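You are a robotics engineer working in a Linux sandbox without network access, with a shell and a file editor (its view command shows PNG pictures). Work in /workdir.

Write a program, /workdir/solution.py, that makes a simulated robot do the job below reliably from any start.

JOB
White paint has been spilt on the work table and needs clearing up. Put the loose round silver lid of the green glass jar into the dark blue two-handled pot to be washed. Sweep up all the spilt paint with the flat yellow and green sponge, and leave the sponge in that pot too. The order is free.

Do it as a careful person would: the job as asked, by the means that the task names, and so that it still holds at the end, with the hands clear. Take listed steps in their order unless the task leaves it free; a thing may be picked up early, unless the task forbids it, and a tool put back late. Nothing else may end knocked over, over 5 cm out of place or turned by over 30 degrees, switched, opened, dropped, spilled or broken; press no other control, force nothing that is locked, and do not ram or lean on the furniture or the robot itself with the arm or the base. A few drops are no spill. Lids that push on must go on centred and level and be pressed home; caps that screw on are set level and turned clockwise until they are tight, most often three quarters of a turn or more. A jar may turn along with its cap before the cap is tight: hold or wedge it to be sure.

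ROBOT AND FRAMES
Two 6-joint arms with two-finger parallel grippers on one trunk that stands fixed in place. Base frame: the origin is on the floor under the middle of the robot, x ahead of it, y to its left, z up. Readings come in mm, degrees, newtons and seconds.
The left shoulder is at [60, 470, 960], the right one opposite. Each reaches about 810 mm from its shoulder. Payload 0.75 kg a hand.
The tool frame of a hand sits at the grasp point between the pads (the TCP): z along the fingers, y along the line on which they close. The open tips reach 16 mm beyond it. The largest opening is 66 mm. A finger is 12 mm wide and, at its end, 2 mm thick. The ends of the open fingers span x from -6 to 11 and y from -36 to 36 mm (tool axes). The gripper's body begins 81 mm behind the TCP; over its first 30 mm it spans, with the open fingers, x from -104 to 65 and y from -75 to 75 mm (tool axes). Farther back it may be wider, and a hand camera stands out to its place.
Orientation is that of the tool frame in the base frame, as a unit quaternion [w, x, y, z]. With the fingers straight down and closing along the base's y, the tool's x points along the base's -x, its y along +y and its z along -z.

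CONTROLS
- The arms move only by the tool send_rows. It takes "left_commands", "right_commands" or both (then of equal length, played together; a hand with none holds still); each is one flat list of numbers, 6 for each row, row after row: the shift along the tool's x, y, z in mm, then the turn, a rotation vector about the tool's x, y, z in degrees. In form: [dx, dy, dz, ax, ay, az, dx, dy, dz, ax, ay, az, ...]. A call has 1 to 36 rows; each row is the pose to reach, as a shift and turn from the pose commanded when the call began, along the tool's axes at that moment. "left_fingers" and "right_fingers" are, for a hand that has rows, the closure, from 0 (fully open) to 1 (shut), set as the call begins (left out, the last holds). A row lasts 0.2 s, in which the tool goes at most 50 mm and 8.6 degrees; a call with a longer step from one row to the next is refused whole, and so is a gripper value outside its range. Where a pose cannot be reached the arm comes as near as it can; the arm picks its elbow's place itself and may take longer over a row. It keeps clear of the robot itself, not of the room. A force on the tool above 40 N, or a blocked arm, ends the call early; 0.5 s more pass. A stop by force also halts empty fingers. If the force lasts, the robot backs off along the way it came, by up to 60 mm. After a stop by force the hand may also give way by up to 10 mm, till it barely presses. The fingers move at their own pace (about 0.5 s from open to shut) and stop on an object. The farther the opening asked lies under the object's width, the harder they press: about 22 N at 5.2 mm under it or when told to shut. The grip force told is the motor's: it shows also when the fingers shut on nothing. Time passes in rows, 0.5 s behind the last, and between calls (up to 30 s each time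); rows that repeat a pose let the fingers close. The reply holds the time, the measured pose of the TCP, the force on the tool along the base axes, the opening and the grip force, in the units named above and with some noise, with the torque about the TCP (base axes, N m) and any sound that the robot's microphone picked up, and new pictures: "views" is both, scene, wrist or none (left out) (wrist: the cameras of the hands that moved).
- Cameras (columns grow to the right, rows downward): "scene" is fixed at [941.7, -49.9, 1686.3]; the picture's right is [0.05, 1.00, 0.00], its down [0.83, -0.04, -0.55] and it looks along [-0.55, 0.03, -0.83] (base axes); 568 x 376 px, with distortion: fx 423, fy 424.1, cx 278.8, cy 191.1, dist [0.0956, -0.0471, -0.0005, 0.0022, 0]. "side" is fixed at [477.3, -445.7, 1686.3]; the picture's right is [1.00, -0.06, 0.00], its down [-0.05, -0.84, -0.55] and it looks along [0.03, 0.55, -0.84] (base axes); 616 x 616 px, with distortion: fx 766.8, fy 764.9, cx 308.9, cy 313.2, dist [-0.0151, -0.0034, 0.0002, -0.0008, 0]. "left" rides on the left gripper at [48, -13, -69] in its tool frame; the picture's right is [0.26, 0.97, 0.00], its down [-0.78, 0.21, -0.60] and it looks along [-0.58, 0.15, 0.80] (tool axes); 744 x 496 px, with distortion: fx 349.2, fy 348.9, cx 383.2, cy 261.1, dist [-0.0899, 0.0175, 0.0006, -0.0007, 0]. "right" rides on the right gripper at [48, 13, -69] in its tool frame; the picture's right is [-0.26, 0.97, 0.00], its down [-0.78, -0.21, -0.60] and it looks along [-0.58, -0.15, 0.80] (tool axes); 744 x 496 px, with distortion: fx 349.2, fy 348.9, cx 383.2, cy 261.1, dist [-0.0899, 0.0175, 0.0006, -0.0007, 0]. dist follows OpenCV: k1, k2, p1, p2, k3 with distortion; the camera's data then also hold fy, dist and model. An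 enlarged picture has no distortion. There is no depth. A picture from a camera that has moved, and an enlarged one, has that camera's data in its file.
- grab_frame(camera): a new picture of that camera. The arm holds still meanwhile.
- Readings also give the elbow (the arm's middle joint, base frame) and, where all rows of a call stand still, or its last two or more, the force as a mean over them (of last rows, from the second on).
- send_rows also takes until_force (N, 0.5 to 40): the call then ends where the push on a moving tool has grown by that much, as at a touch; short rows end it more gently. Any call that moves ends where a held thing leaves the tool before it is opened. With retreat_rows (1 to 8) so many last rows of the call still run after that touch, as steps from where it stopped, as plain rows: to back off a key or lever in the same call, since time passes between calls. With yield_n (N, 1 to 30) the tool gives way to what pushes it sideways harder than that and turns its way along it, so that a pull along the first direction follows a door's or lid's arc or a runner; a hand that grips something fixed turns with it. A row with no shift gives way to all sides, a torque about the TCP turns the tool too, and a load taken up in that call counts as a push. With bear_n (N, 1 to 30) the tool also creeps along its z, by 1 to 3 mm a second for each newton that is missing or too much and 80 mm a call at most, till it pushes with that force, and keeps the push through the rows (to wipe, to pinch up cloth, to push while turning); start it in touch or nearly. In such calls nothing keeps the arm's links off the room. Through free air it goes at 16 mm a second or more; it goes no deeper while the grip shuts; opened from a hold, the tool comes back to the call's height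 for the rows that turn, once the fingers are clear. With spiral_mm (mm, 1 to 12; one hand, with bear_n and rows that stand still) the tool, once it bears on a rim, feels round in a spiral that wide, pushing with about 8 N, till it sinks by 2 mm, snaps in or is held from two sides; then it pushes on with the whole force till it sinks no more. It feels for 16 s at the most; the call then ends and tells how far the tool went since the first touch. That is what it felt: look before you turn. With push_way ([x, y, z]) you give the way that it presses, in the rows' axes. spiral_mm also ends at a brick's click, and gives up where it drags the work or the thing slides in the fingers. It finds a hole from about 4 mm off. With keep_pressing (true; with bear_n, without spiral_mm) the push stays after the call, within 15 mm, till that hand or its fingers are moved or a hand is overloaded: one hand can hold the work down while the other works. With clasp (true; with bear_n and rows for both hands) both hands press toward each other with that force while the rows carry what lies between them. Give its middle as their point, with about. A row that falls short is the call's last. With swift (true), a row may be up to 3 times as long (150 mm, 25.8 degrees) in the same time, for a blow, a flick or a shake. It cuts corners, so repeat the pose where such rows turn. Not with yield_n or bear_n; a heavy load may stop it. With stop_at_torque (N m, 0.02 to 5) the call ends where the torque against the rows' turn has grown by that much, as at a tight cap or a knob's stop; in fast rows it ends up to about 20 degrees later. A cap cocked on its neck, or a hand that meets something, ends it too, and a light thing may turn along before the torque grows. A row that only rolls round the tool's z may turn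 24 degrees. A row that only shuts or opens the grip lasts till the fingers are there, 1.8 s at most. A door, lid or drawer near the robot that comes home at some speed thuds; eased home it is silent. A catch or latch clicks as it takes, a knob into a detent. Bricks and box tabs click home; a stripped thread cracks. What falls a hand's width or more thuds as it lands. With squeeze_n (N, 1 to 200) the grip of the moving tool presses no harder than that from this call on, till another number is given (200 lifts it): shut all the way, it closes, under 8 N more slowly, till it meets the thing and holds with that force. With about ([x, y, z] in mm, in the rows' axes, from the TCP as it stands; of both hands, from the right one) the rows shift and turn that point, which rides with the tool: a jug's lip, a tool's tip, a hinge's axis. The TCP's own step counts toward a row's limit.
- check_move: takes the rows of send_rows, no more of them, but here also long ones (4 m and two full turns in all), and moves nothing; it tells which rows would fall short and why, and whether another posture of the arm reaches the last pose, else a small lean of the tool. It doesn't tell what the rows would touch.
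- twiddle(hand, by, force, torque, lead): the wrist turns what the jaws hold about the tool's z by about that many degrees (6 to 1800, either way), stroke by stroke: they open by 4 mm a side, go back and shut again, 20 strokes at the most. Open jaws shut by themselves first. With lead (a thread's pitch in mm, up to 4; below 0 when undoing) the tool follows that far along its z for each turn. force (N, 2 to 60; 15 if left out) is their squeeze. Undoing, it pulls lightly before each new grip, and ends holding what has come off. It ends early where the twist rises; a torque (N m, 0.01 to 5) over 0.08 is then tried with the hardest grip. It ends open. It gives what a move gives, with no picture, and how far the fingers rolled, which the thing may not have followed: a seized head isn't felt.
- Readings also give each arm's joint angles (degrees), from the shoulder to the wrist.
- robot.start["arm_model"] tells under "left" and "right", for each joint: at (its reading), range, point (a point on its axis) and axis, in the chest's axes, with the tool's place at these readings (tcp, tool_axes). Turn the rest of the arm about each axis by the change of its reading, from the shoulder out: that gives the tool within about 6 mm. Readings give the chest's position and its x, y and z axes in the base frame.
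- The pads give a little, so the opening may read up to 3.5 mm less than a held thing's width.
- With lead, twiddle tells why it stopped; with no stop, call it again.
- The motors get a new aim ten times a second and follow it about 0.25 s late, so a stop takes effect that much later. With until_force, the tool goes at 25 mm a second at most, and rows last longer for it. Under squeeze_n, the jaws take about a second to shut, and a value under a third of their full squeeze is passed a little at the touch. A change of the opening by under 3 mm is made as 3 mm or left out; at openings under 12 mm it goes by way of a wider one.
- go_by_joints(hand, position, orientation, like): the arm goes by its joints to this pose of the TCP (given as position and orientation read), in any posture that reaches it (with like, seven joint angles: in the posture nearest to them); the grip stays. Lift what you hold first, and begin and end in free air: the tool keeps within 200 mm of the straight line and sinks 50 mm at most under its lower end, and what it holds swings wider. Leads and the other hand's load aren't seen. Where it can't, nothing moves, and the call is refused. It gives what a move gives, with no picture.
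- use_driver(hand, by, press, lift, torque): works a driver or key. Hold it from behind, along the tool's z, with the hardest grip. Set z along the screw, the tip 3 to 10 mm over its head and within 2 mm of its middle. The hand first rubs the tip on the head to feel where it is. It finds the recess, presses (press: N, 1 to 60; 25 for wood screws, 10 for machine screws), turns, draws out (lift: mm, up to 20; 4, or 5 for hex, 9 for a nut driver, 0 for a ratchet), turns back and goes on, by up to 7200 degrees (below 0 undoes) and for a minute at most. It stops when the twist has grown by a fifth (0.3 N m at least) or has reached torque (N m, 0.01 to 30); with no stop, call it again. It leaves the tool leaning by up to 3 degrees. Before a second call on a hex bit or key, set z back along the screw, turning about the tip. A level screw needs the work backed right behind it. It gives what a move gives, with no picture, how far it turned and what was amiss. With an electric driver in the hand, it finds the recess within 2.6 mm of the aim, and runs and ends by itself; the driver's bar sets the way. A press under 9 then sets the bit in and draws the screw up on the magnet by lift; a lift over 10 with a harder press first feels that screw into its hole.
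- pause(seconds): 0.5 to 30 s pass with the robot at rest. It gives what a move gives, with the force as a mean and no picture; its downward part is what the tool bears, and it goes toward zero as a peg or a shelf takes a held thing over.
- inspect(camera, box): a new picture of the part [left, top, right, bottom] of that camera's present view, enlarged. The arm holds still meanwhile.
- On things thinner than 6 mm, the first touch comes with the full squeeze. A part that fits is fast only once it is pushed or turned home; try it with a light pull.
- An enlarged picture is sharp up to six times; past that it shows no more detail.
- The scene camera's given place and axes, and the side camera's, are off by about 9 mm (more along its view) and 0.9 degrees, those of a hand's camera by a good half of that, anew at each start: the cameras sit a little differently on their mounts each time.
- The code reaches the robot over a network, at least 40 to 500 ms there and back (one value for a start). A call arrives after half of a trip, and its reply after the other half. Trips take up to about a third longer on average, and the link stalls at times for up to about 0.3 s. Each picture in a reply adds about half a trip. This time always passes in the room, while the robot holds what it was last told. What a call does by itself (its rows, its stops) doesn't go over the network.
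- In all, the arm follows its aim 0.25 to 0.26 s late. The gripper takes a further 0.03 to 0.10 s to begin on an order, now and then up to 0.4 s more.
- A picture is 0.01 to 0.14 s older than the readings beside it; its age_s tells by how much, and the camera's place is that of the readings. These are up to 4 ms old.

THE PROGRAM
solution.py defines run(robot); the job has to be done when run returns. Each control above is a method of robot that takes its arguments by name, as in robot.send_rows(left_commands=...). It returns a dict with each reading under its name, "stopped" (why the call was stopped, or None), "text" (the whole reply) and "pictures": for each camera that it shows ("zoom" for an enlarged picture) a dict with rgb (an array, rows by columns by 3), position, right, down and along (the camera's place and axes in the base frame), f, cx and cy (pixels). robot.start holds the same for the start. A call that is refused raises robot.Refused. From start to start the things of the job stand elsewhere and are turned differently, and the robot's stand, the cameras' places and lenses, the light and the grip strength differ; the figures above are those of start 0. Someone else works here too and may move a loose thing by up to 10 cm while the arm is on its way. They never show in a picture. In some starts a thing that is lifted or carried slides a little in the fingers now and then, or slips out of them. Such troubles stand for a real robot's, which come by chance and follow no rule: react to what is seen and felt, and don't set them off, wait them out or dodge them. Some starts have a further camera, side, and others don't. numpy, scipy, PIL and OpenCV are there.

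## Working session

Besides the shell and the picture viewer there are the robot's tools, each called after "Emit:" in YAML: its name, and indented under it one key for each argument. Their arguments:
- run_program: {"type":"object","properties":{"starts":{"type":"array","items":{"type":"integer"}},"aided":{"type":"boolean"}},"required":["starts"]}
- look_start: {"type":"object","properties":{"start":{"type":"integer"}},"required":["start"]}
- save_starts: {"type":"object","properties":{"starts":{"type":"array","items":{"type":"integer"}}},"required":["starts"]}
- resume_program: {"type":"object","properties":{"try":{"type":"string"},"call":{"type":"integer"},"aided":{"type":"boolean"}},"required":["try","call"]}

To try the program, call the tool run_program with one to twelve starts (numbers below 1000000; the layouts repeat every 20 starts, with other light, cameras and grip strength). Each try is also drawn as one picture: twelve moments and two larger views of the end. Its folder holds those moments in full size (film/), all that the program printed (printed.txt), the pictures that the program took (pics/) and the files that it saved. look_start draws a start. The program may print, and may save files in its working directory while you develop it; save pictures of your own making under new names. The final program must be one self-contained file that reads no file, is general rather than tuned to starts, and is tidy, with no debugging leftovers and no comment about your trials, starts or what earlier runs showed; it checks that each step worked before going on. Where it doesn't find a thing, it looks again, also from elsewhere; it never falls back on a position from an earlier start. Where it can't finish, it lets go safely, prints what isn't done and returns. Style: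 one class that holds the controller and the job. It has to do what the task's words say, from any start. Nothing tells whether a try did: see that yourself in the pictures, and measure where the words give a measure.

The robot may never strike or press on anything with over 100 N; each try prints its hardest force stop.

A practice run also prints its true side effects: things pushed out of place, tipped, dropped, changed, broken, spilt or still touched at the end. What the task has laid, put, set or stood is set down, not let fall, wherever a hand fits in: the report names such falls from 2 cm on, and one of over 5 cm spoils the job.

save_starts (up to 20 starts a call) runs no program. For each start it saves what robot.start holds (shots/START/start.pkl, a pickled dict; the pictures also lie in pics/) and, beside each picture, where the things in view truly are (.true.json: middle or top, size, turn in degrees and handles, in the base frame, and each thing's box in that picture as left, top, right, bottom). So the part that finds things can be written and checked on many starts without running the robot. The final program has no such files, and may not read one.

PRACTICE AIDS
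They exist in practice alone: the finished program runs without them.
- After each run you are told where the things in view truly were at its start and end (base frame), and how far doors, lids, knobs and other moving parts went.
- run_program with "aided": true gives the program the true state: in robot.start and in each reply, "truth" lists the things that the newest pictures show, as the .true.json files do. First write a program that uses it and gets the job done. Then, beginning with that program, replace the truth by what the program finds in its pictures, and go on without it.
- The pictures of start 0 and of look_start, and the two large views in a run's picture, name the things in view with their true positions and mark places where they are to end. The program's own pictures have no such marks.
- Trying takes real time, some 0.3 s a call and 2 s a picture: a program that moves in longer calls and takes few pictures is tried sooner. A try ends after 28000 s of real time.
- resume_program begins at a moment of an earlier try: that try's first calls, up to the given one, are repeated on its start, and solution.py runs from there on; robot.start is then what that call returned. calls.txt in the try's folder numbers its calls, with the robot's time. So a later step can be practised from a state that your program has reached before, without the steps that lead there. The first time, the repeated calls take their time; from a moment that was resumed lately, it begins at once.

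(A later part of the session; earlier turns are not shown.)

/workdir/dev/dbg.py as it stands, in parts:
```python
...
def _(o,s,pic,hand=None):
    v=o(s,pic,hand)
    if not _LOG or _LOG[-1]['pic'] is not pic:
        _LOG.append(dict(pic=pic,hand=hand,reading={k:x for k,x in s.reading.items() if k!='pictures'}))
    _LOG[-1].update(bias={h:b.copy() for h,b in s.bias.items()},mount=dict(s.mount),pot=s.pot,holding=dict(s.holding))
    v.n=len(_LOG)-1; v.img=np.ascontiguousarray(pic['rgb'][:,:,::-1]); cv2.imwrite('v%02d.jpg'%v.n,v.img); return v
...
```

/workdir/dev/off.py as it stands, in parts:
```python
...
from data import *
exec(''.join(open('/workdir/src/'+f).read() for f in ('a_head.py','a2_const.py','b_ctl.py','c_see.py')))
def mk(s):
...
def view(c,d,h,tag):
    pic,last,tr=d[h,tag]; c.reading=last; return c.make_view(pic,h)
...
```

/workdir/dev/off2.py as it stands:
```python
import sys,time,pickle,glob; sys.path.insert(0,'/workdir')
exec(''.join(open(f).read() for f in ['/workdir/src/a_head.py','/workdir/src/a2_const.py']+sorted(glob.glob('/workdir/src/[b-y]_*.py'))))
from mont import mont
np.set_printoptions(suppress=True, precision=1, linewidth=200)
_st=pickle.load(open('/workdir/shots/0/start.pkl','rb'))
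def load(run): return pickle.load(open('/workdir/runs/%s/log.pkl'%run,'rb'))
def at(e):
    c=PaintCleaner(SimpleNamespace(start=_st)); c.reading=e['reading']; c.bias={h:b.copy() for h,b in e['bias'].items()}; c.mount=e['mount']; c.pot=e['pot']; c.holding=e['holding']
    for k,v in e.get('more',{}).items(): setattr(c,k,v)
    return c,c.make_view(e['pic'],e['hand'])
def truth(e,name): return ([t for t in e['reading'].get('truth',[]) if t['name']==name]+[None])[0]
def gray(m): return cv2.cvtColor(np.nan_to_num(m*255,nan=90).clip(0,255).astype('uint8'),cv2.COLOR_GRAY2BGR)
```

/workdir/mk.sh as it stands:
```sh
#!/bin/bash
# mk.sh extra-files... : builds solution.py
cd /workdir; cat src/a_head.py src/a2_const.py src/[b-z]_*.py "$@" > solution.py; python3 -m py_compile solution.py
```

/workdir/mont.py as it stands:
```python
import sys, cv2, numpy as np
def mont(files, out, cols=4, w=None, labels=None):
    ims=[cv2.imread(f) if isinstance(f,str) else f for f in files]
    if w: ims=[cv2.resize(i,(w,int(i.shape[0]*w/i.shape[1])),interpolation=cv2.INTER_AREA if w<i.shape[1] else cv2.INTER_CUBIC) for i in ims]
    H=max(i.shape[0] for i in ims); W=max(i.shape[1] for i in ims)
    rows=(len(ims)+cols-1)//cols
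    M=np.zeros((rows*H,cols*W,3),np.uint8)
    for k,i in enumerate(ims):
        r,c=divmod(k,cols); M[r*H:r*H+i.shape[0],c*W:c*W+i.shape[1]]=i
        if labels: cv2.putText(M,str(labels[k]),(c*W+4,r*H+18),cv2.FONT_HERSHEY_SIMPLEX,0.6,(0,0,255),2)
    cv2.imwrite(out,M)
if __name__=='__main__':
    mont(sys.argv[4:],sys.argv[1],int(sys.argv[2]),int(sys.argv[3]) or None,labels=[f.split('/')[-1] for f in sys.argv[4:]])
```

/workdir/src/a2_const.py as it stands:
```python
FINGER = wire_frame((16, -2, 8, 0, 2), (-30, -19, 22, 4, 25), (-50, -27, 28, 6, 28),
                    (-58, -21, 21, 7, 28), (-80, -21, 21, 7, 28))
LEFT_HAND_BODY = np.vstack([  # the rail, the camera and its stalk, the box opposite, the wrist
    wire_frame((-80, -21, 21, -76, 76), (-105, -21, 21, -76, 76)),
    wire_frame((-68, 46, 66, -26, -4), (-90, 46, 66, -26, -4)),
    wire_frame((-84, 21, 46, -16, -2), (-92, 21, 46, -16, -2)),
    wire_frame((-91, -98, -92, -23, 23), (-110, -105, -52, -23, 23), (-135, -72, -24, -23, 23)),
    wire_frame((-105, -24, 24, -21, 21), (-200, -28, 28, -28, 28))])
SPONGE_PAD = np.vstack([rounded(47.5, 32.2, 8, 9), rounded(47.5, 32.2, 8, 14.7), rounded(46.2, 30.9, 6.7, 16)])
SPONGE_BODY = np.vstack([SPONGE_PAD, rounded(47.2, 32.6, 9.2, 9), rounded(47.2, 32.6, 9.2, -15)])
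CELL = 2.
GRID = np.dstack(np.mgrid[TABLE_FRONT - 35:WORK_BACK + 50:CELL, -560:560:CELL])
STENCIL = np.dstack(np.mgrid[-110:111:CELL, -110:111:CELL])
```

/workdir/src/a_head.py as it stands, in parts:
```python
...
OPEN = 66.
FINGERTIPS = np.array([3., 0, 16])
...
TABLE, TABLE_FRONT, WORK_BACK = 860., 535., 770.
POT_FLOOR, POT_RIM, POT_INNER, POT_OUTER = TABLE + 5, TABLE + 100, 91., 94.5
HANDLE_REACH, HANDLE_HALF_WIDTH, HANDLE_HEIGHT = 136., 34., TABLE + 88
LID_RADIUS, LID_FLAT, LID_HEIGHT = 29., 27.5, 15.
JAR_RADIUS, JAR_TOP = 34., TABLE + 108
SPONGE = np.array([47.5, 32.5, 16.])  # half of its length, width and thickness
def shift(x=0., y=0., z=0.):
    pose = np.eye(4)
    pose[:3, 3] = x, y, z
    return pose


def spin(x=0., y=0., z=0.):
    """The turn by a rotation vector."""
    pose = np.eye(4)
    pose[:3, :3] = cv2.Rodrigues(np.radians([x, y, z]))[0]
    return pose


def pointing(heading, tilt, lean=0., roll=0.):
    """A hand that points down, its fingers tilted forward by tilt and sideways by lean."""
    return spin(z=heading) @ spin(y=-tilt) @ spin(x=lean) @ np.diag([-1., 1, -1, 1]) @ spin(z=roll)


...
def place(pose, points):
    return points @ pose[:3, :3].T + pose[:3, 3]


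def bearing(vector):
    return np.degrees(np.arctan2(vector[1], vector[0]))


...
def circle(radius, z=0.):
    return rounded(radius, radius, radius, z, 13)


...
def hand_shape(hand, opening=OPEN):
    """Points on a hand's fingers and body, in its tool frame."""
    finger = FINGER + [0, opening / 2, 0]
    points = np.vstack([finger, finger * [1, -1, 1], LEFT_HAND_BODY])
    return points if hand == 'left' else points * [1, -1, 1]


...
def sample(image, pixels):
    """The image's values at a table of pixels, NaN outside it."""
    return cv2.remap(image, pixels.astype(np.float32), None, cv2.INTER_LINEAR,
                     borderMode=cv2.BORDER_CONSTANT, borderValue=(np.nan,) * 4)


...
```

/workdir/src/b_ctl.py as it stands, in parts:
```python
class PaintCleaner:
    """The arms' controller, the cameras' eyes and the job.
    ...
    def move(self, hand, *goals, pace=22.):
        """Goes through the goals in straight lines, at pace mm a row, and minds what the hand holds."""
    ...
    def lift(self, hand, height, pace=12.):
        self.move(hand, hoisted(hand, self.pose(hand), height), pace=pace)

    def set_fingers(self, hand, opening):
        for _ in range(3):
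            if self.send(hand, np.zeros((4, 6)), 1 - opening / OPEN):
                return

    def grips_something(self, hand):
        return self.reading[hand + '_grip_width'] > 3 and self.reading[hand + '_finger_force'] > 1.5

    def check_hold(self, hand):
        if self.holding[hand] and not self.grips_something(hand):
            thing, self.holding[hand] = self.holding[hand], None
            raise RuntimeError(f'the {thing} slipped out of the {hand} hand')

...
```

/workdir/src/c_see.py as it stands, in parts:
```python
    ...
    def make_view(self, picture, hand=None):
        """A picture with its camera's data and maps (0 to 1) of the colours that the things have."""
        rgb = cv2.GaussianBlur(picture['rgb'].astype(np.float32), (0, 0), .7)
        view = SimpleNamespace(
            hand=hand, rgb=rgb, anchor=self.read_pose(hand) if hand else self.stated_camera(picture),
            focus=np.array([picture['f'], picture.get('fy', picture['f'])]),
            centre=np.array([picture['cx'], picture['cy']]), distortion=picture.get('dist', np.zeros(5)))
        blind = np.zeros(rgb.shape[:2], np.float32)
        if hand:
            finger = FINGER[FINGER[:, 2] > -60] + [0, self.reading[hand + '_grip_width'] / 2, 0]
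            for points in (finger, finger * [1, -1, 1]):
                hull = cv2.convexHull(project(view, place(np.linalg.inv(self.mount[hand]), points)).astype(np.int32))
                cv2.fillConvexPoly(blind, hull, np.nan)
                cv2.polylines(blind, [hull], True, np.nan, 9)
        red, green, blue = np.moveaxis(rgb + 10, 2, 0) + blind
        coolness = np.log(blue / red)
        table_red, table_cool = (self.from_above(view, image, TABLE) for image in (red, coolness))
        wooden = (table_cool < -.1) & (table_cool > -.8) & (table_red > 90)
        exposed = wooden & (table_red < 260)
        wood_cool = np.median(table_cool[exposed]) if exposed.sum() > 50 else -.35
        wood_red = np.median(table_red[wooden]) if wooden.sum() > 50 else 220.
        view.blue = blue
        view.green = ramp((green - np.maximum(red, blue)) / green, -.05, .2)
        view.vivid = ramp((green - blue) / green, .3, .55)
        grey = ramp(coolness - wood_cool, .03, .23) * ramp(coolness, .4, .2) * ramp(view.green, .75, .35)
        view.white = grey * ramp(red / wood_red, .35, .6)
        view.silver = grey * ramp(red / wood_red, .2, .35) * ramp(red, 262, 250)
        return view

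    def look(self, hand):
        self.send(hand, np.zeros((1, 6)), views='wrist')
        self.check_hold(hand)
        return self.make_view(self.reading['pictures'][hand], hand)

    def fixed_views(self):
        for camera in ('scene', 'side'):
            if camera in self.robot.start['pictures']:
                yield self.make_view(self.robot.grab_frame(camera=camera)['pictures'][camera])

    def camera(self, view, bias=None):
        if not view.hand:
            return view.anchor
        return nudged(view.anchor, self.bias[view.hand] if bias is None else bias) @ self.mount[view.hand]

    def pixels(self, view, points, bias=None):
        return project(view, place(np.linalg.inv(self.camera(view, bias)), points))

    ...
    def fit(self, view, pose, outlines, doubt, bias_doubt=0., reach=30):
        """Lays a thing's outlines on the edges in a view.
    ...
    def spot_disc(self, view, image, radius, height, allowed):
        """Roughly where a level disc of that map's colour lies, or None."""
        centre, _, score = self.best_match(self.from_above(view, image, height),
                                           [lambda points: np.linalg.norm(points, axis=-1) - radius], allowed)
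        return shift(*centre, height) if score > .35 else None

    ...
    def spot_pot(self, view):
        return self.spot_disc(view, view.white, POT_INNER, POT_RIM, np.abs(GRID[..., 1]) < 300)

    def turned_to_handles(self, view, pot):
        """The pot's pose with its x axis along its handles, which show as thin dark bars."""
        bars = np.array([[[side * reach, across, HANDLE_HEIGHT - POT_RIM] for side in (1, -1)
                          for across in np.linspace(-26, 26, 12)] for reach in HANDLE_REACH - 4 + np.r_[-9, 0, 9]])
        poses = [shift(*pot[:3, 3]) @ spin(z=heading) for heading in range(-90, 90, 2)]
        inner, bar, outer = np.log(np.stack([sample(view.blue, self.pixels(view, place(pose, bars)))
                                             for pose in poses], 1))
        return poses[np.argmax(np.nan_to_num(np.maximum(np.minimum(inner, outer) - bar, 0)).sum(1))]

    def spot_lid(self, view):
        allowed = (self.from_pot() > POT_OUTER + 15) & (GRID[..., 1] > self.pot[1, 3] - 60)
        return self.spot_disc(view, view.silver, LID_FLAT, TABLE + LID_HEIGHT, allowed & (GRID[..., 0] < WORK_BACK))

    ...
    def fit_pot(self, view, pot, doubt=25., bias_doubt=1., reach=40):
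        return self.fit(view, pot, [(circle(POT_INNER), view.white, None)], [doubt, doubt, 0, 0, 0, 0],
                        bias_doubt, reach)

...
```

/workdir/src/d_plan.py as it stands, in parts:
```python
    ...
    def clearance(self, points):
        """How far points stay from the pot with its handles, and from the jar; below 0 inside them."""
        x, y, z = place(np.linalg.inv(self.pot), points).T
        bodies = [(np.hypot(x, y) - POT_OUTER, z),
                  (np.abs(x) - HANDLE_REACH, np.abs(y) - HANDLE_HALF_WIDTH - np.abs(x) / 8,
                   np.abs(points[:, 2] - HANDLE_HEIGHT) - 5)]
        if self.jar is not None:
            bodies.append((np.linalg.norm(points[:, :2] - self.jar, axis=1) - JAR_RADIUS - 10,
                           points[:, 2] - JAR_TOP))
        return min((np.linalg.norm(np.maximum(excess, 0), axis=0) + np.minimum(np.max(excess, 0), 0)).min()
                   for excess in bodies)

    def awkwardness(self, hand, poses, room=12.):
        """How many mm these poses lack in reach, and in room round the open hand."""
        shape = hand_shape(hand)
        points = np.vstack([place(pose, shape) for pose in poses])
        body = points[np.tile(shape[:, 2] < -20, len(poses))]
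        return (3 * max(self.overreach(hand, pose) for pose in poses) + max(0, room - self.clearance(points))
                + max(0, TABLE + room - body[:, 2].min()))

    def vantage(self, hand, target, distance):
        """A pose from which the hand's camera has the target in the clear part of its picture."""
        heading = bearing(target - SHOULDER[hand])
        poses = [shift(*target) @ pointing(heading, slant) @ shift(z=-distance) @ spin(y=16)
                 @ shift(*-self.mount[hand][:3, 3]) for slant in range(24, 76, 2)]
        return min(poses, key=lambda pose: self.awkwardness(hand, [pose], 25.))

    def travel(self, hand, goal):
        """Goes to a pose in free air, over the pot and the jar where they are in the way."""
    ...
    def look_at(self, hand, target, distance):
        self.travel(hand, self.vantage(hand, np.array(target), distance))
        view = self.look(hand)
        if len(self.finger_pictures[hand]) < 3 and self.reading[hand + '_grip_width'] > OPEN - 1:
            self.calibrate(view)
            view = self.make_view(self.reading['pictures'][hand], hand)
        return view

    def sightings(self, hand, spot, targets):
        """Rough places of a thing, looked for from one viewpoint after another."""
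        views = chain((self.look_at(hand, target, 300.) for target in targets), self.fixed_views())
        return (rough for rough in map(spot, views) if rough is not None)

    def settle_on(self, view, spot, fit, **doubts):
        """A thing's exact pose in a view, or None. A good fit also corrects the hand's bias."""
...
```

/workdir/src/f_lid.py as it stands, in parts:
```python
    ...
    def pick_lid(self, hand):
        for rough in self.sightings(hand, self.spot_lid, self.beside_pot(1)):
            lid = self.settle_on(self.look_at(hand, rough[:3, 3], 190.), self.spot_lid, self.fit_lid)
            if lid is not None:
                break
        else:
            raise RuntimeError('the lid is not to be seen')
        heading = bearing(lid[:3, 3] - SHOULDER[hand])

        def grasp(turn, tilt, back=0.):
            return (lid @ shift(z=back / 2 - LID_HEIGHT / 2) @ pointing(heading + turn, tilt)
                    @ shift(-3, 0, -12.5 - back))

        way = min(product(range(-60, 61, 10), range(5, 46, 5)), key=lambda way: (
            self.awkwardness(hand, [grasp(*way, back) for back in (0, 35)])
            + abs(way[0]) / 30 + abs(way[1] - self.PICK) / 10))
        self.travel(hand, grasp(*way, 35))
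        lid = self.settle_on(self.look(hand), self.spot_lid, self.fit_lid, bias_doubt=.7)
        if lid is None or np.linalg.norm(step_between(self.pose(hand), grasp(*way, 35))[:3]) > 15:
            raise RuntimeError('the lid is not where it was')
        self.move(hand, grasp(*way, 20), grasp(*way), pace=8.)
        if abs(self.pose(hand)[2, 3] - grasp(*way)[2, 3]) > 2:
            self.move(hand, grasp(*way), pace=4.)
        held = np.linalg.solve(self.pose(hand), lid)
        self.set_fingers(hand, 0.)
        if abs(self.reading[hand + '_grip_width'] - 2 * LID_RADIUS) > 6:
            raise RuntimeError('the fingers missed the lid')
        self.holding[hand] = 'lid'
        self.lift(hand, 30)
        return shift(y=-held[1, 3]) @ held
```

View /workdir/view/a.png

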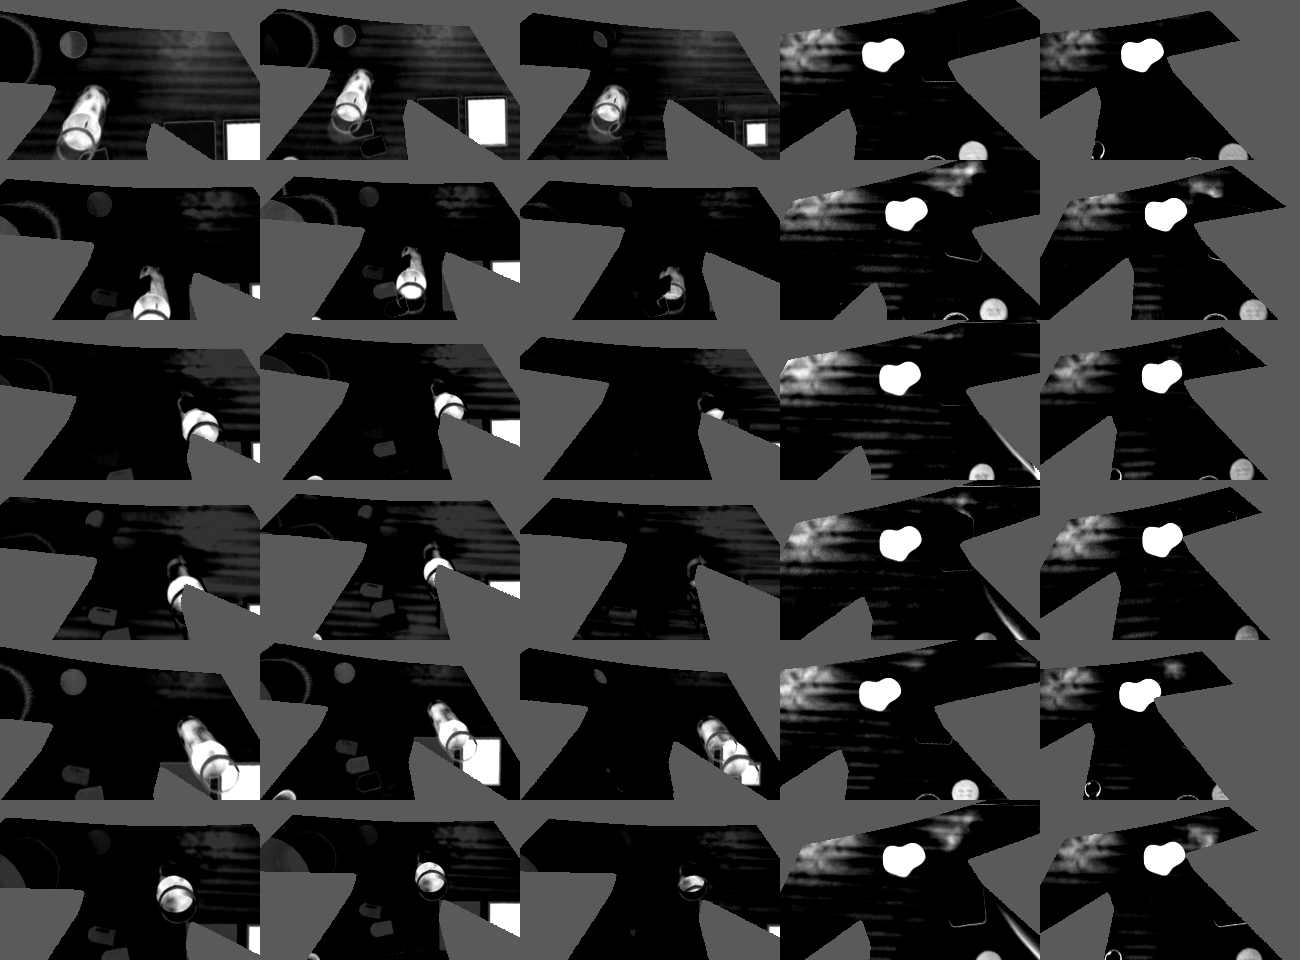

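```bash
cd /workdir; python3 - <<'E'
s=open('src/c_see.py').read()
a=s.index('    def turned_to_handles'); b=s.index('    def spot_lid')
s=s[:a]+'''    def spot_handle(self, view):
        """The middle of the near handle's bar, with x toward the pot's middle, or None."""
        poses = [shift(*self.pot[:2, 3], HANDLE_HEIGHT) @ spin(z=heading) @ shift(-HANDLE_REACH + error)
                 for heading in range(-110, 50, 2) for error in range(-8, 9, 2)]
        points = np.array([place(pose, HANDLE_PROBES) for pose in poses])
        brightness = np.log(sample(view.blue, self.pixels(view, points.reshape(len(poses), -1, 3))))
        outside, rod, inside = np.split(brightness, 3, axis=1)
        scores = np.nan_to_num(np.clip(np.minimum(outside, inside) - rod, 0, .5)).mean(1)
        self.dbg=scores.max()
        return poses[np.argmax(scores)] if scores.max() > .12 else None

    def spot_jar(self, view, lid):
        near = np.linalg.norm(GRID - lid[:2, 3], axis=-1) < 220
        return self.spot_disc(view, view.green, JAR_RADIUS - 4, JAR_FILL, near)

'''+s[b:]
s=s.replace("[(circle(POT_INNER), view.white, None)]","[(circle(POT_INNER + 2), view.white, None)]")
open('src/c_see.py','w').write(s)
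s=open('src/a_head.py').read()
s=s.replace("HANDLE_REACH, HANDLE_HALF_WIDTH, HANDLE_HEIGHT = 136., 34., TABLE + 88","HANDLE_REACH, HANDLE_HALF_WIDTH, HANDLE_HEIGHT = 132., 30., TABLE + 88")
s=s.replace("JAR_RADIUS, JAR_TOP = 34., TABLE + 108","JAR_RADIUS, JAR_FILL, JAR_TOP = 34., TABLE + 75, TABLE + 108")
open('src/a_head.py','w').write(s)
s=open('src/a2_const.py').read()
s=s.replace("CELL = 2.","""HANDLE_PROBES = np.vstack([  # outside the bent rod, on it and inside it
    np.vstack([np.linspace((inward, -22, 0), (inward, 22, 0), 12)]
              + [np.linspace((10, side * (27 - inward), 0), (26, side * (29 - inward), 0), 6) for side in (1, -1)])
    for inward in (-10, 0, 10)])
CELL = 2.""")
open('src/a2_const.py','w').write(s)
s=open('src/d_plan.py').read()
s=s.replace("(np.abs(x) - HANDLE_REACH, np.abs(y) - HANDLE_HALF_WIDTH - np.abs(x) / 8,","(np.abs(x) - HANDLE_REACH - 4, np.abs(y) - HANDLE_HALF_WIDTH - 10,")
s=s.replace("self.jar, axis","self.jar[:2, 3], axis")
open('src/d_plan.py','w').write(s)
E
cat > dev/t1.py <<'E'
from off2 import *
import off2
R=['015_start%d'%s for s in (20,21,22,27,30,33)]; L=[load(r) for r in R]
J=[(714,214),(757,335),(687,413),(693,395),(698,431),(660,379)]
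ims=[]
for l,j in zip(L,J):
    for k in (2,3):
        c,v=at(l[k]); T=truth(l[1],'enamel dye pot'); c.bias['left']=np.zeros(6)
        c.pot=c.settle_on(v,c.spot_pot,c.fit_pot,bias_doubt=2.); t=time.time(); H=c.spot_handle(v)
        print(round(bearing(H[:2,0])),H[:2,3]-T['centre'][:2],'%.2f'%c.dbg,end=' | ')
        im=v.rgb[:,:,::-1].astype('uint8').copy()
        for x in c.pixels(v,place(H,HANDLE_PROBES)): cv2.circle(im,tuple(np.round(x).astype(int).tolist()),1,(0,0,255),-1)
        ims.append(im[30:190,260:480])
    c,v=at(l[4]); jar=c.spot_jar(v,shift(*truth(l[2],'jar lid')['centre'])); print(None if jar is None else jar[:2,3]-j)
mont(ims,'/workdir/view/a.png',6,300)
E
cd dev; python3 t1.py
```

```text
-4 [-133.4   20.5] 0.36 | -4 [-132.3   18.7] 0.38 | [-10.  12.]
0 [-133.     5.5] 0.43 | 0 [-132.     2.8] 0.43 | [-15.   9.]
2 [-131.2    3. ] 0.38 | 0 [-131.5    3.5] 0.33 | [-17.  -1.]
0 [-133.6    6.4] 0.37 | 0 [-132.4    3.2] 0.37 | [-17.  -1.]
-2 [-134.6    8.9] 0.43 | -2 [-132.4    8.2] 0.43 | None
0 [-133.4    1.9] 0.42 | -2 [-132.2    4.1] 0.39 | [-14.  -1.]
```

View /workdir/view/a.png

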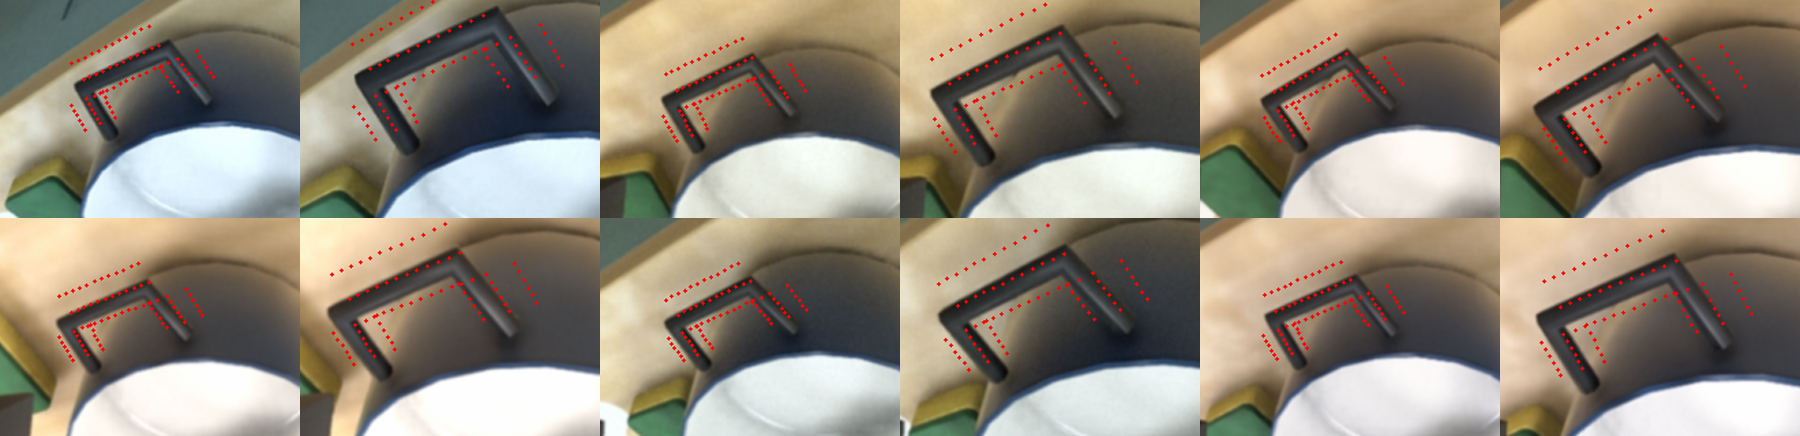

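```bash
cd /workdir; cat > dev/ed.py <<'E'
def sub(f,a,b):
    f='/workdir/src/'+f; s=open(f).read(); assert s.count(a)==1,(f,a,s.count(a)); open(f,'w').write(s.replace(a,b))
def cut(f,a,b,new):
    f='/workdir/src/'+f; s=open(f).read(); i=s.index(a); j=s.index(b,i) if b else len(s); open(f,'w').write(s[:i]+new+s[j:])
E
python3 - <<'E'
from dev.ed import *
sub('a_head.py','TABLE + 75, TABLE + 108','TABLE + 66, TABLE + 108')
sub('a2_const.py','SPONGE_PAD =','''LID_BODY = np.vstack([circle(LID_RADIUS), circle(LID_RADIUS, -LID_HEIGHT)])
SPONGE_PAD =''')
cut('c_see.py','    def spot_handle','    def spot_jar','''    def turned_to_handle(self, view, pot):
        """The pot's pose with its near handle, a thin dark rod, on its -x side; None if none shows."""
        poses = [shift(*pot[:3, 3]) @ spin(z=heading) for heading in range(-110, 50, 2)]
        points = np.array([[place(pose, HANDLE_PROBES + (error - HANDLE_REACH, 0, HANDLE_HEIGHT - POT_RIM))
                            for error in range(-8, 9, 2)] for pose in poses])
        brightness = sample(view.blue, self.pixels(view, points.reshape(len(poses), -1, 3)))
        outside, rod, inside = np.split(np.log(brightness).reshape(points.shape[:3]), 3, axis=2)
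        scores = np.nan_to_num(np.clip(np.minimum(outside, inside) - rod, 0, .5)).mean(2).max(1)
        return poses[np.argmax(scores)] if scores.max() > .2 else None

''')
sub('c_see.py','''            for points in (finger, finger * [1, -1, 1]):
                hull''','''            for points in (finger, finger * [1, -1, 1], *self.load(hand, 1.15)):
                hull''')
sub('b_ctl.py','''    def check_hold(self, hand):
        if self.holding[hand] and not self.grips_something(hand):
            thing, self.holding[hand] = self.holding[hand], None
            raise RuntimeError(f'the {thing} slipped''','''    def take_on(self, hand, name, body, pose):
        """Notes what the hand now holds, and where in its tool frame."""
        self.holding[hand] = SimpleNamespace(name=name, body=body, pose=pose)

    def load(self, hand, scale=1.):
        """The points of what the hand holds, in its tool frame: a list of one body or of none."""
        thing = self.holding[hand]
        return [place(thing.pose, thing.body * scale)] if thing else []

    def check_hold(self, hand):
        if self.holding[hand] and not self.grips_something(hand):
            thing, self.holding[hand] = self.holding[hand], None
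            raise RuntimeError(f'the {thing.name} slipped''')
sub('d_plan.py','''        shape = hand_shape(hand)
        if self.holding[hand]:
            shape = np.vstack([shape, FINGERTIPS + circle(55.), FINGERTIPS + circle(45., 70.)])
''','''        shape = np.vstack([hand_shape(hand), *self.load(hand)])
''')
cut('d_plan.py','    def sightings',None,'''    def settle_on(self, view, rough, fit, **doubts):
        """A thing's exact pose in a view, or None. A good fit also corrects the hand's bias."""
        if rough is None:
            return None
        pose, bias, share = fit(view, rough, **doubts)
        if share < .6 or np.abs(bias).max() > 12:
            return None
        self.bias[view.hand] = bias
        return pose

    def locate(self, hand, name, spot, fit, side):
        """Looks for a thing on one side of the pot, from one viewpoint after another, then close up."""
        targets = [(x, self.pot[1, 3] + side * away, TABLE) for x, away in ((630, 200), (640, 310), (700, 170))]
        for view in chain((self.look_at(hand, target, 300.) for target in targets), self.fixed_views()):
            rough = spot(view)
            if rough is None:
                continue
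            if side > 0:
                self.note_jar(view, rough)
            view = self.look_at(hand, rough[:3, 3], 200.)
            pose = self.settle_on(view, spot(view), fit)
            if pose is not None:
                return pose
        raise RuntimeError(f'the {name} is not to be seen')

    def note_jar(self, view, lid):
        jar = self.spot_jar(view, lid)
        if jar is not None:
            self.jar = jar

    def find_pot(self):
        """Finds the pot and its handles with the left hand's camera."""
        guesses = chain([self.pot] * (self.pot is not None), map(self.spot_pot, self.fixed_views()))
        for rough in (guess for guess in guesses if guess is not None):
            self.pot = rough
            for distance in (200., 270.):
                view = self.look_at('left', self.pot[:3, 3] - (100, 0, 0), distance)
                pot = self.settle_on(view, self.spot_pot(view), self.fit_pot, bias_doubt=2.)
                if pot is None:
                    continue
                self.pot = shift(*pot[:3, 3] - rough[:3, 3]) @ rough
                pot = self.turned_to_handle(view, pot)
                if pot is not None:
                    self.pot = pot
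                    return
        raise RuntimeError('the pot with its handles is not to be seen')
''')
cut('f_lid.py',"        for rough in self.sightings","        heading =","        lid = self.locate(hand, 'lid', self.spot_lid, self.fit_lid, 1)\n")
sub('f_lid.py',"lid = self.settle_on(self.look(hand), self.spot_lid, self.fit_lid, bias_doubt=.7)","view = self.look(hand)\n        lid = self.settle_on(view, self.spot_lid(view), self.fit_lid, bias_doubt=.7)")
sub('f_lid.py',"""        self.holding[hand] = 'lid'
        self.lift(hand, 30)
        return shift(y=-held[1, 3]) @ held
""","""        self.take_on(hand, 'lid', LID_BODY, shift(y=-held[1, 3]) @ held)
        self.lift(hand, 30)
""")
sub('f_lid.py','self.PICK','35')
E
cat > src/e_sponge.py <<'E'

    # ---- The sponge and the paint

    def pick_sponge(self):
        """Takes the sponge across its width, which is all but the full opening: one finger goes first."""
        hand = 'right'
        sponge = self.locate(hand, 'sponge', self.spot_sponge, self.fit_sponge, -1)

        def grasp(way, depth, inward=0., lean=0., back=0.):
            """The hand with its first fingertip so deep below the top and so far into the sponge's side."""
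            turn, tilt, least_lean = way
            return (sponge @ spin(z=turn) @ shift(-5 - back, inward - SPONGE[1], SPONGE[2] - depth)
                    @ spin(x=max(lean, least_lean)) @ pointing(0, tilt) @ shift(*[0, OPEN / 2, 0] - FINGERTIPS))

        def look_again(doubt):
            fitted = self.settle_on(self.look(hand), sponge, self.fit_sponge, doubt=doubt, bias_doubt=doubt / 20,
                                    reach=12 if doubt < 10 else 30)
            if fitted is None or np.linalg.norm(fitted[:3, 3] - sponge[:3, 3]) > 15:
                raise RuntimeError('the sponge is not where it was')
            return fitted

        way = min(product((0, 180), range(24, 60, 2), (0, 4)), key=lambda way: (
            self.awkwardness(hand, [grasp(way, 21), grasp(way, -5, -5, 14)], 8.) + way[1] / 10 + way[2] / 2))
        self.travel(hand, grasp(way, -25, -5, 14, 10))
        sponge = look_again(15.)
        self.move(hand, grasp(way, -8, -5, 14), grasp(way, 7, -5, 14), pace=8.)
        sponge = look_again(5.)
        self.move(hand, grasp(way, 7, 3, 14), pace=4.)
        sponge = look_again(5.)
        self.move(hand, *[grasp(way, 7, step / 2, 14 - 3.5 * step) for step in range(1, 5)], pace=8.)
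        sponge = look_again(5.)
        self.move(hand, grasp(way, 21), pace=5.)
        sponge = look_again(5.)
        held = np.linalg.solve(self.pose(hand), sponge)
        self.set_fingers(hand, 36.)
        if not self.grips_something(hand):
            raise RuntimeError('the fingers missed the sponge')
        self.take_on(hand, 'sponge', SPONGE_BODY, shift(y=-held[1, 3]) @ held)
        self.lift(hand, 30)

    def sponge_at(self, x, y, gap):
        """The right hand's pose with its sponge level, that far over this place on the table."""
        held = self.holding['right'].pose
        forward = spin(z=0 if held[2, 0] > 0 else 180)
        return shift(x, y, TABLE + SPONGE[2] + gap) @ forward @ np.linalg.inv(held)
E
sed -i "s/holding=dict(s.holding))/holding=dict(s.holding),more=dict(jar=s.jar))/" dev/dbg.py
cat >> dev/dbg.py <<'E'
import traceback as _tb
_run2=run
def run(robot):
    try: _run2(robot)
    except Exception as e: print('EXC',repr(e),[(f.name,f.lineno) for f in _tb.extract_tb(e.__traceback__) if f.name not in('_','<lambda>')][2:])
E
cat > dev/x2.py <<'E'
def run(robot):
    c=PaintCleaner(robot); h='right'
    c.find_pot(); c.pick_sponge()
    P=np.array([605,[t for t in robot.start['truth'] if t['name']=='jar lid'][0]['centre'][1]-430.])
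    def check(tag):
        c.move(h,c.sponge_at(P[0]+0,P[1]-90,110)); c.look(h)
        cv2.imwrite(tag+'.png',robot.inspect(camera='scene',box=[int(x) for x in box])['pictures']['zoom']['rgb'][:,:,::-1])
    v=next(c.fixed_views()); q=c.pixels(v,np.r_[P,860]+np.array([[a,b,0] for a in (-75,75) for b in (-130,130)])); H,W=v.rgb.shape[:2]; box=np.clip(np.r_[q.min(0),q.max(0)],0,[W,H,W,H])
    check('z0')
    mode=int(robot.start['pictures']['scene']['f'])%2; print('mode',mode)
    for k in range(3):
        S=lambda y,g,x=0: c.sponge_at(P[0]+x,P[1]+y,g)
        if mode==0:
            c.move(h,S(70,25)); c.move(h,S(70,-8),S(-20,-8),S(-20,20),S(-75,20),S(-75,-8),S(10,-8),S(10,20),S(40,20),S(40,-8),S(40,25),pace=12.)
        else:
            c.move(h,S(0,25)); c.move(h,S(0,-8),*[S(r*np.cos(a),-8,.5*r*np.sin(a)) for r,a in zip(np.linspace(10,45,25),np.radians(np.arange(25)*45))],S(45,25),pace=12.)
        check('z%d'%(k+1))
E
./mk.sh dev/x2.py dev/dbg.py
```

```text
(no output)
```

Emit:
run_program:
  starts: [20,21,33,34]
  aided: true

```text
start 20: the program ran to its end; ended at 112 s after 44 calls; force stops 0; side effects: sponge is still touched; picture: runs/016_start20/film.png
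truly, at the start (base frame, mm): jar lid middle [590.0, 180.0, 867.0], turned 90.0 degrees; enamel dye pot middle [611.0, 17.0, 910.0], turned 174.0 degrees; sponge middle [600.0, -140.0, 876.0]
truly, at the end (base frame, mm): jar lid middle [590.0, 180.0, 867.0], turned 90.0 degrees; enamel dye pot middle [611.0, 18.0, 910.0], turned 174.0 degrees; sponge middle [607.0, -336.0, 983.0]; coat button middle [800.0, -335.0, 862.0], turned 142.0 degrees; coat button middle [800.0, -370.0, 862.0], turned 56.0 degrees; coat button middle [835.0, -335.0, 862.0], turned -48.0 degrees; coat button middle [835.0, -370.0, 862.0], turned 165.0 degrees; badge blank middle [810.0, -220.0, 863.0], turned -90.0 degrees; leather fob middle [800.0, -550.0, 863.0], turned 90.0 degrees; badge blank middle [840.0, -145.0, 863.0], turned -90.0 degrees; leather fob middle [845.0, -530.0, 863.0], turned 87.0 degrees; badge blank middle [810.0, -70.0, 863.0], turned -90.0 degrees; leather fob middle [890.0, -510.0, 863.0], turned 101.0 degrees; rubber stamp middle [950.0, -340.0, 899.0], turned -100.0 degrees; pigment jar middle [714.0, 214.0, 914.0], turned 19.0 degrees
mode 0

start 21: the program ran to its end; ended at 42 s after 19 calls; force stops 1, the hardest at 40 N; side effects: sponge is still touched; picture: runs/016_start21/film.png
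truly, at the start (base frame, mm): jar lid middle [590.0, 230.0, 867.0], turned 90.0 degrees; enamel dye pot middle [655.0, 70.0, 910.0], turned -180.0 degrees; sponge middle [632.0, -85.0, 876.0]
truly, at the end (base frame, mm): jar lid middle [590.0, 230.0, 867.0], turned 90.0 degrees; enamel dye pot middle [657.0, 72.0, 910.0], turned -180.0 degrees; sponge middle [634.0, -78.0, 887.0]; badge blank middle [810.0, -20.0, 863.0], turned -90.0 degrees; badge blank middle [810.0, -170.0, 863.0], turned -90.0 degrees; badge blank middle [840.0, -95.0, 863.0], turned -90.0 degrees; coat button middle [800.0, -285.0, 862.0], turned 142.0 degrees; coat button middle [835.0, -285.0, 862.0], turned -48.0 degrees; coat button middle [800.0, -320.0, 862.0], turned 56.0 degrees; coat button middle [835.0, -320.0, 862.0], turned 165.0 degrees; pigment jar middle [757.0, 335.0, 914.0], turned -41.0 degrees; plywood hang tag middle [800.0, 229.0, 862.0], turned -101.0 degrees; pattern weight middle [950.0, 60.0, 880.0], turned -144.0 degrees; rubber stamp middle [950.0, -290.0, 899.0], turned -100.0 degrees; plywood hang tag middle [850.0, 259.0, 862.0], turned -79.0 degrees; badge press ram middle [1048.0, -100.0, 972.0], slid to -0.0 (shut 0.0, open 42.0)
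truly, parts that move: badge press ram slides from 0 (shut) to 42 (open) mm: -0 at the start, -0 to -0 on the way, -0 at the end
EXC RuntimeError('stopped in row 4 (right hand): the force on the tool passed its limit at 40 N (the readings are from after the stop); the commanded pose is now the measured one') [('run', 723), ('pick_sponge', 686), ('lift', 331), ('move', 319), ('send', 304)]

start 33: the program ran to its end; ended at 116 s after 42 calls; force stops 0; side effects: sponge is still touched; picture: runs/016_start33/film.png
truly, at the start (base frame, mm): jar lid middle [590.0, 230.0, 867.0], turned 90.0 degrees; enamel dye pot middle [655.0, 70.0, 910.0], turned -180.0 degrees; sponge middle [661.0, -83.0, 876.0]
truly, at the end (base frame, mm): jar lid middle [590.0, 230.0, 867.0], turned 90.0 degrees; enamel dye pot middle [655.0, 70.0, 910.0], turned -180.0 degrees; sponge middle [615.0, -301.0, 987.0]; coat button middle [800.0, -320.0, 862.0], turned 56.0 degrees; coat button middle [800.0, -285.0, 862.0], turned 142.0 degrees; coat button middle [835.0, -320.0, 862.0], turned 165.0 degrees; coat button middle [835.0, -285.0, 862.0], turned -48.0 degrees; badge blank middle [810.0, -170.0, 863.0], turned -90.0 degrees; leather fob middle [800.0, -500.0, 863.0], turned 90.0 degrees; pigment jar middle [660.0, 379.0, 914.0], turned -101.0 degrees; badge blank middle [840.0, -95.0, 863.0], turned -90.0 degrees; plywood hang tag middle [800.0, 229.0, 862.0], turned -101.0 degrees; leather fob middle [890.0, -460.0, 863.0], turned 101.0 degrees; rubber stamp middle [950.0, -290.0, 899.0], turned -100.0 degrees; badge blank middle [810.0, -20.0, 863.0], turned -90.0 degrees; plywood hang tag middle [850.0, 259.0, 862.0], turned -79.0 degrees
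truly, parts that move: badge press ram slides from 0 (shut) to 42 (open) mm: -0 at the start, -0 to -0 on the way, -0 at the end
mode 1

start 34: the program ran to its end; ended at 114 s after 41 calls; force stops 0; side effects: sponge is still touched; picture: runs/016_start34/film.png
truly, at the start (base frame, mm): jar lid middle [590.0, 230.0, 867.0], turned 90.0 degrees; enamel dye pot middle [655.0, 70.0, 910.0], turned -180.0 degrees; sponge middle [573.0, -84.0, 876.0]
truly, at the end (base frame, mm): jar lid middle [590.0, 230.0, 867.0], turned 90.0 degrees; enamel dye pot middle [655.0, 70.0, 910.0], turned -180.0 degrees; sponge middle [605.0, -292.0, 981.0]; coat button middle [800.0, -285.0, 862.0], turned 142.0 degrees; coat button middle [800.0, -320.0, 862.0], turned 56.0 degrees; coat button middle [835.0, -285.0, 862.0], turned -48.0 degrees; coat button middle [835.0, -320.0, 862.0], turned 165.0 degrees; badge blank middle [810.0, -170.0, 863.0], turned -90.0 degrees; leather fob middle [800.0, -500.0, 863.0], turned 90.0 degrees; leather fob middle [845.0, -480.0, 863.0], turned 87.0 degrees; badge blank middle [840.0, -95.0, 863.0], turned -90.0 degrees; plywood hang tag middle [800.0, 229.0, 862.0], turned -101.0 degrees; leather fob middle [890.0, -460.0, 863.0], turned 101.0 degrees; rubber stamp middle [950.0, -290.0, 899.0], turned -100.0 degrees; badge blank middle [810.0, -20.0, 863.0], turned -90.0 degrees; plywood hang tag middle [850.0, 259.0, 862.0], turned -79.0 degrees
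mode 0
```

```bash
cd /workdir; tail -22 runs/016_start21/dbg.txt | cut -c1-150; sed -n '/send 36/,+8p' runs/016_start33/dbg.txt| cut -c1-150;  python3 mont.py view/a.png 4 400 $(for s in 20 33 34; do ls runs/016_start$s/z?.png; ls runs/016_start$s/v*.jpg | tail -4; done) ; python3 mont.py view/b.png 4 450 $(ls runs/016_start21/v*.jpg | tail -6) $(ls runs/016_start21/film/* | tail -2)
```

```text
      match [662.  86.] 0 0.81
    8 l to [ 527.  127. 1071.  -37.   22.    0.] e [  0.9   0.3 -14.4] 1.7 Fz -13.6 w 66.0 0.1
      match [660.  66.] 0 0.73
      fit v01 [652.5  72.3 960.    0.    0.    0. ] d [-7.5  6.3  0. ] bias [-3.4  0.3  0.7] q 0.90
   14 r to [ 550. -190. 1058.   31.   18.    0.] e [-0.1 -0.6 -3.3] 0.8 Fz -11.2 w 66.0 0.0
      match [622. -88.] 4 1.00
   19 r to [ 586. -127.  985.   34.   24.    0.] e [ 1.  -0.5 -2.2] 0.4 Fz -5.3 w 66.0 0.2
      match [626. -90.] 4 1.00
      fit v03 [635.2 -84.1 876.    0.    0.  -11.1] d [9.2 5.9 0. ] bias [-0.2  0.9 -2.6] q 0.97
   25 r to [608. -87. 936. -31.  54.  24.] e [0.7 1.7 1.3] 0.4 Fz 0.2 w 66.0 0.1
      fit v04 [636.4 -91.6 876.    0.    0.  -13.5] d [ 1.2 -7.5  0. ] bias [ 2.5  1.2 -1.8] q 0.93
   28 r to [618. -96. 904. -33.  54.  24.] e [-0.6  1.6  4.1] 0.2 Fz 5.9 w 66.0 0.0
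      fit v05 [635.8 -92.  876.    0.    0.  -13.4] d [-0.7 -0.4  0. ] bias [ 2.4  1.2 -1.3] q 0.87
   31 r to [620. -88. 904. -33.  54.  24.] e [ 1.3 -2.1 -0.9] 0.6 Fz 2.4 w 66.0 0.0
      fit v06 [636.  -90.3 876.    0.    0.  -14.6] d [0.2 1.7 0. ] bias [ 2.4  1.3 -1.3] q 0.75
   34 r to [620. -85. 899. -20.  56.   7.] e [1.  0.4 1.4] 0.2 Fz 1.0 w 66.0 0.1
      fit v07 [635.6 -88.3 876.    0.    0.  -17. ] d [-0.4  2.   0. ] bias [ 2.9  1.6 -1.4] q 0.72
   38 r to [620. -84. 885. -23.  56.   7.] e [-0.1 -0.1  4.1] 0.5 Fz 3.3 w 66.0 0.1
      fit v08 [633.8 -87.7 876.    0.    0.  -16.7] d [-1.8  0.6  0. ] bias [0.7 2.3 2.4] q 0.80
   40 r send 36 w 37.8 7.4
   42 r send None w 37.6 7.0 stops so far: 1, the hardest at 40 N stopped in row 4 (right hand): the force on the tool passed its limit at 40 N (the r
   42 r to [622. -82. 919. -25.  54.  10.] e [ -1.5   0.2 -19.2] 1.7 Fz -0.1 w 37.6 7.0
   42 r send 36 w 37.4 6.4 stopped in row 3 (right hand): the held thing left the tool; the commanded pose is now the measured one
   44 r send 36 w 37.4 6.6
   46 r to [635. -60. 922.  -9.  59.  11.] e [-0.3 -0.7 -4.5] 0.3 Fz -6.6 w 37.1 5.1
   50 r to [ 588. -292. 1000.   -3.   57.    7.] e [-1.2  0.2  4.9] 0.8 Fz -3.5 w 37.1 5.6
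   55 r to [ 588. -202.  915.   -3.   57.    7.] e [-1.5  0.4 -5.7] 0.7 Fz 4.1 w 37.1 5.9
   68 r to [ 588. -157.  915.   -3.   57.    7.] e [-0.7 -1.2 -1.7] 0.5 Fz -9.7 w 37.1 5.7
   72 r to [ 588. -292. 1000.   -3.   57.    7.] e [ 1.  -2.6 -0.4] 0.4 Fz -3.7 w 37.1 5.4
   76 r to [ 588. -202.  915.   -3.   57.    7.] e [-1.3  1.9 -3.8] 0.6 Fz 3.2 w 37.1 5.6
   90 r to [ 588. -157.  915.   -3.   57.    7.] e [2.3 1.5 0.7] 0.4 Fz -8.1 w 37.1 5.3
```

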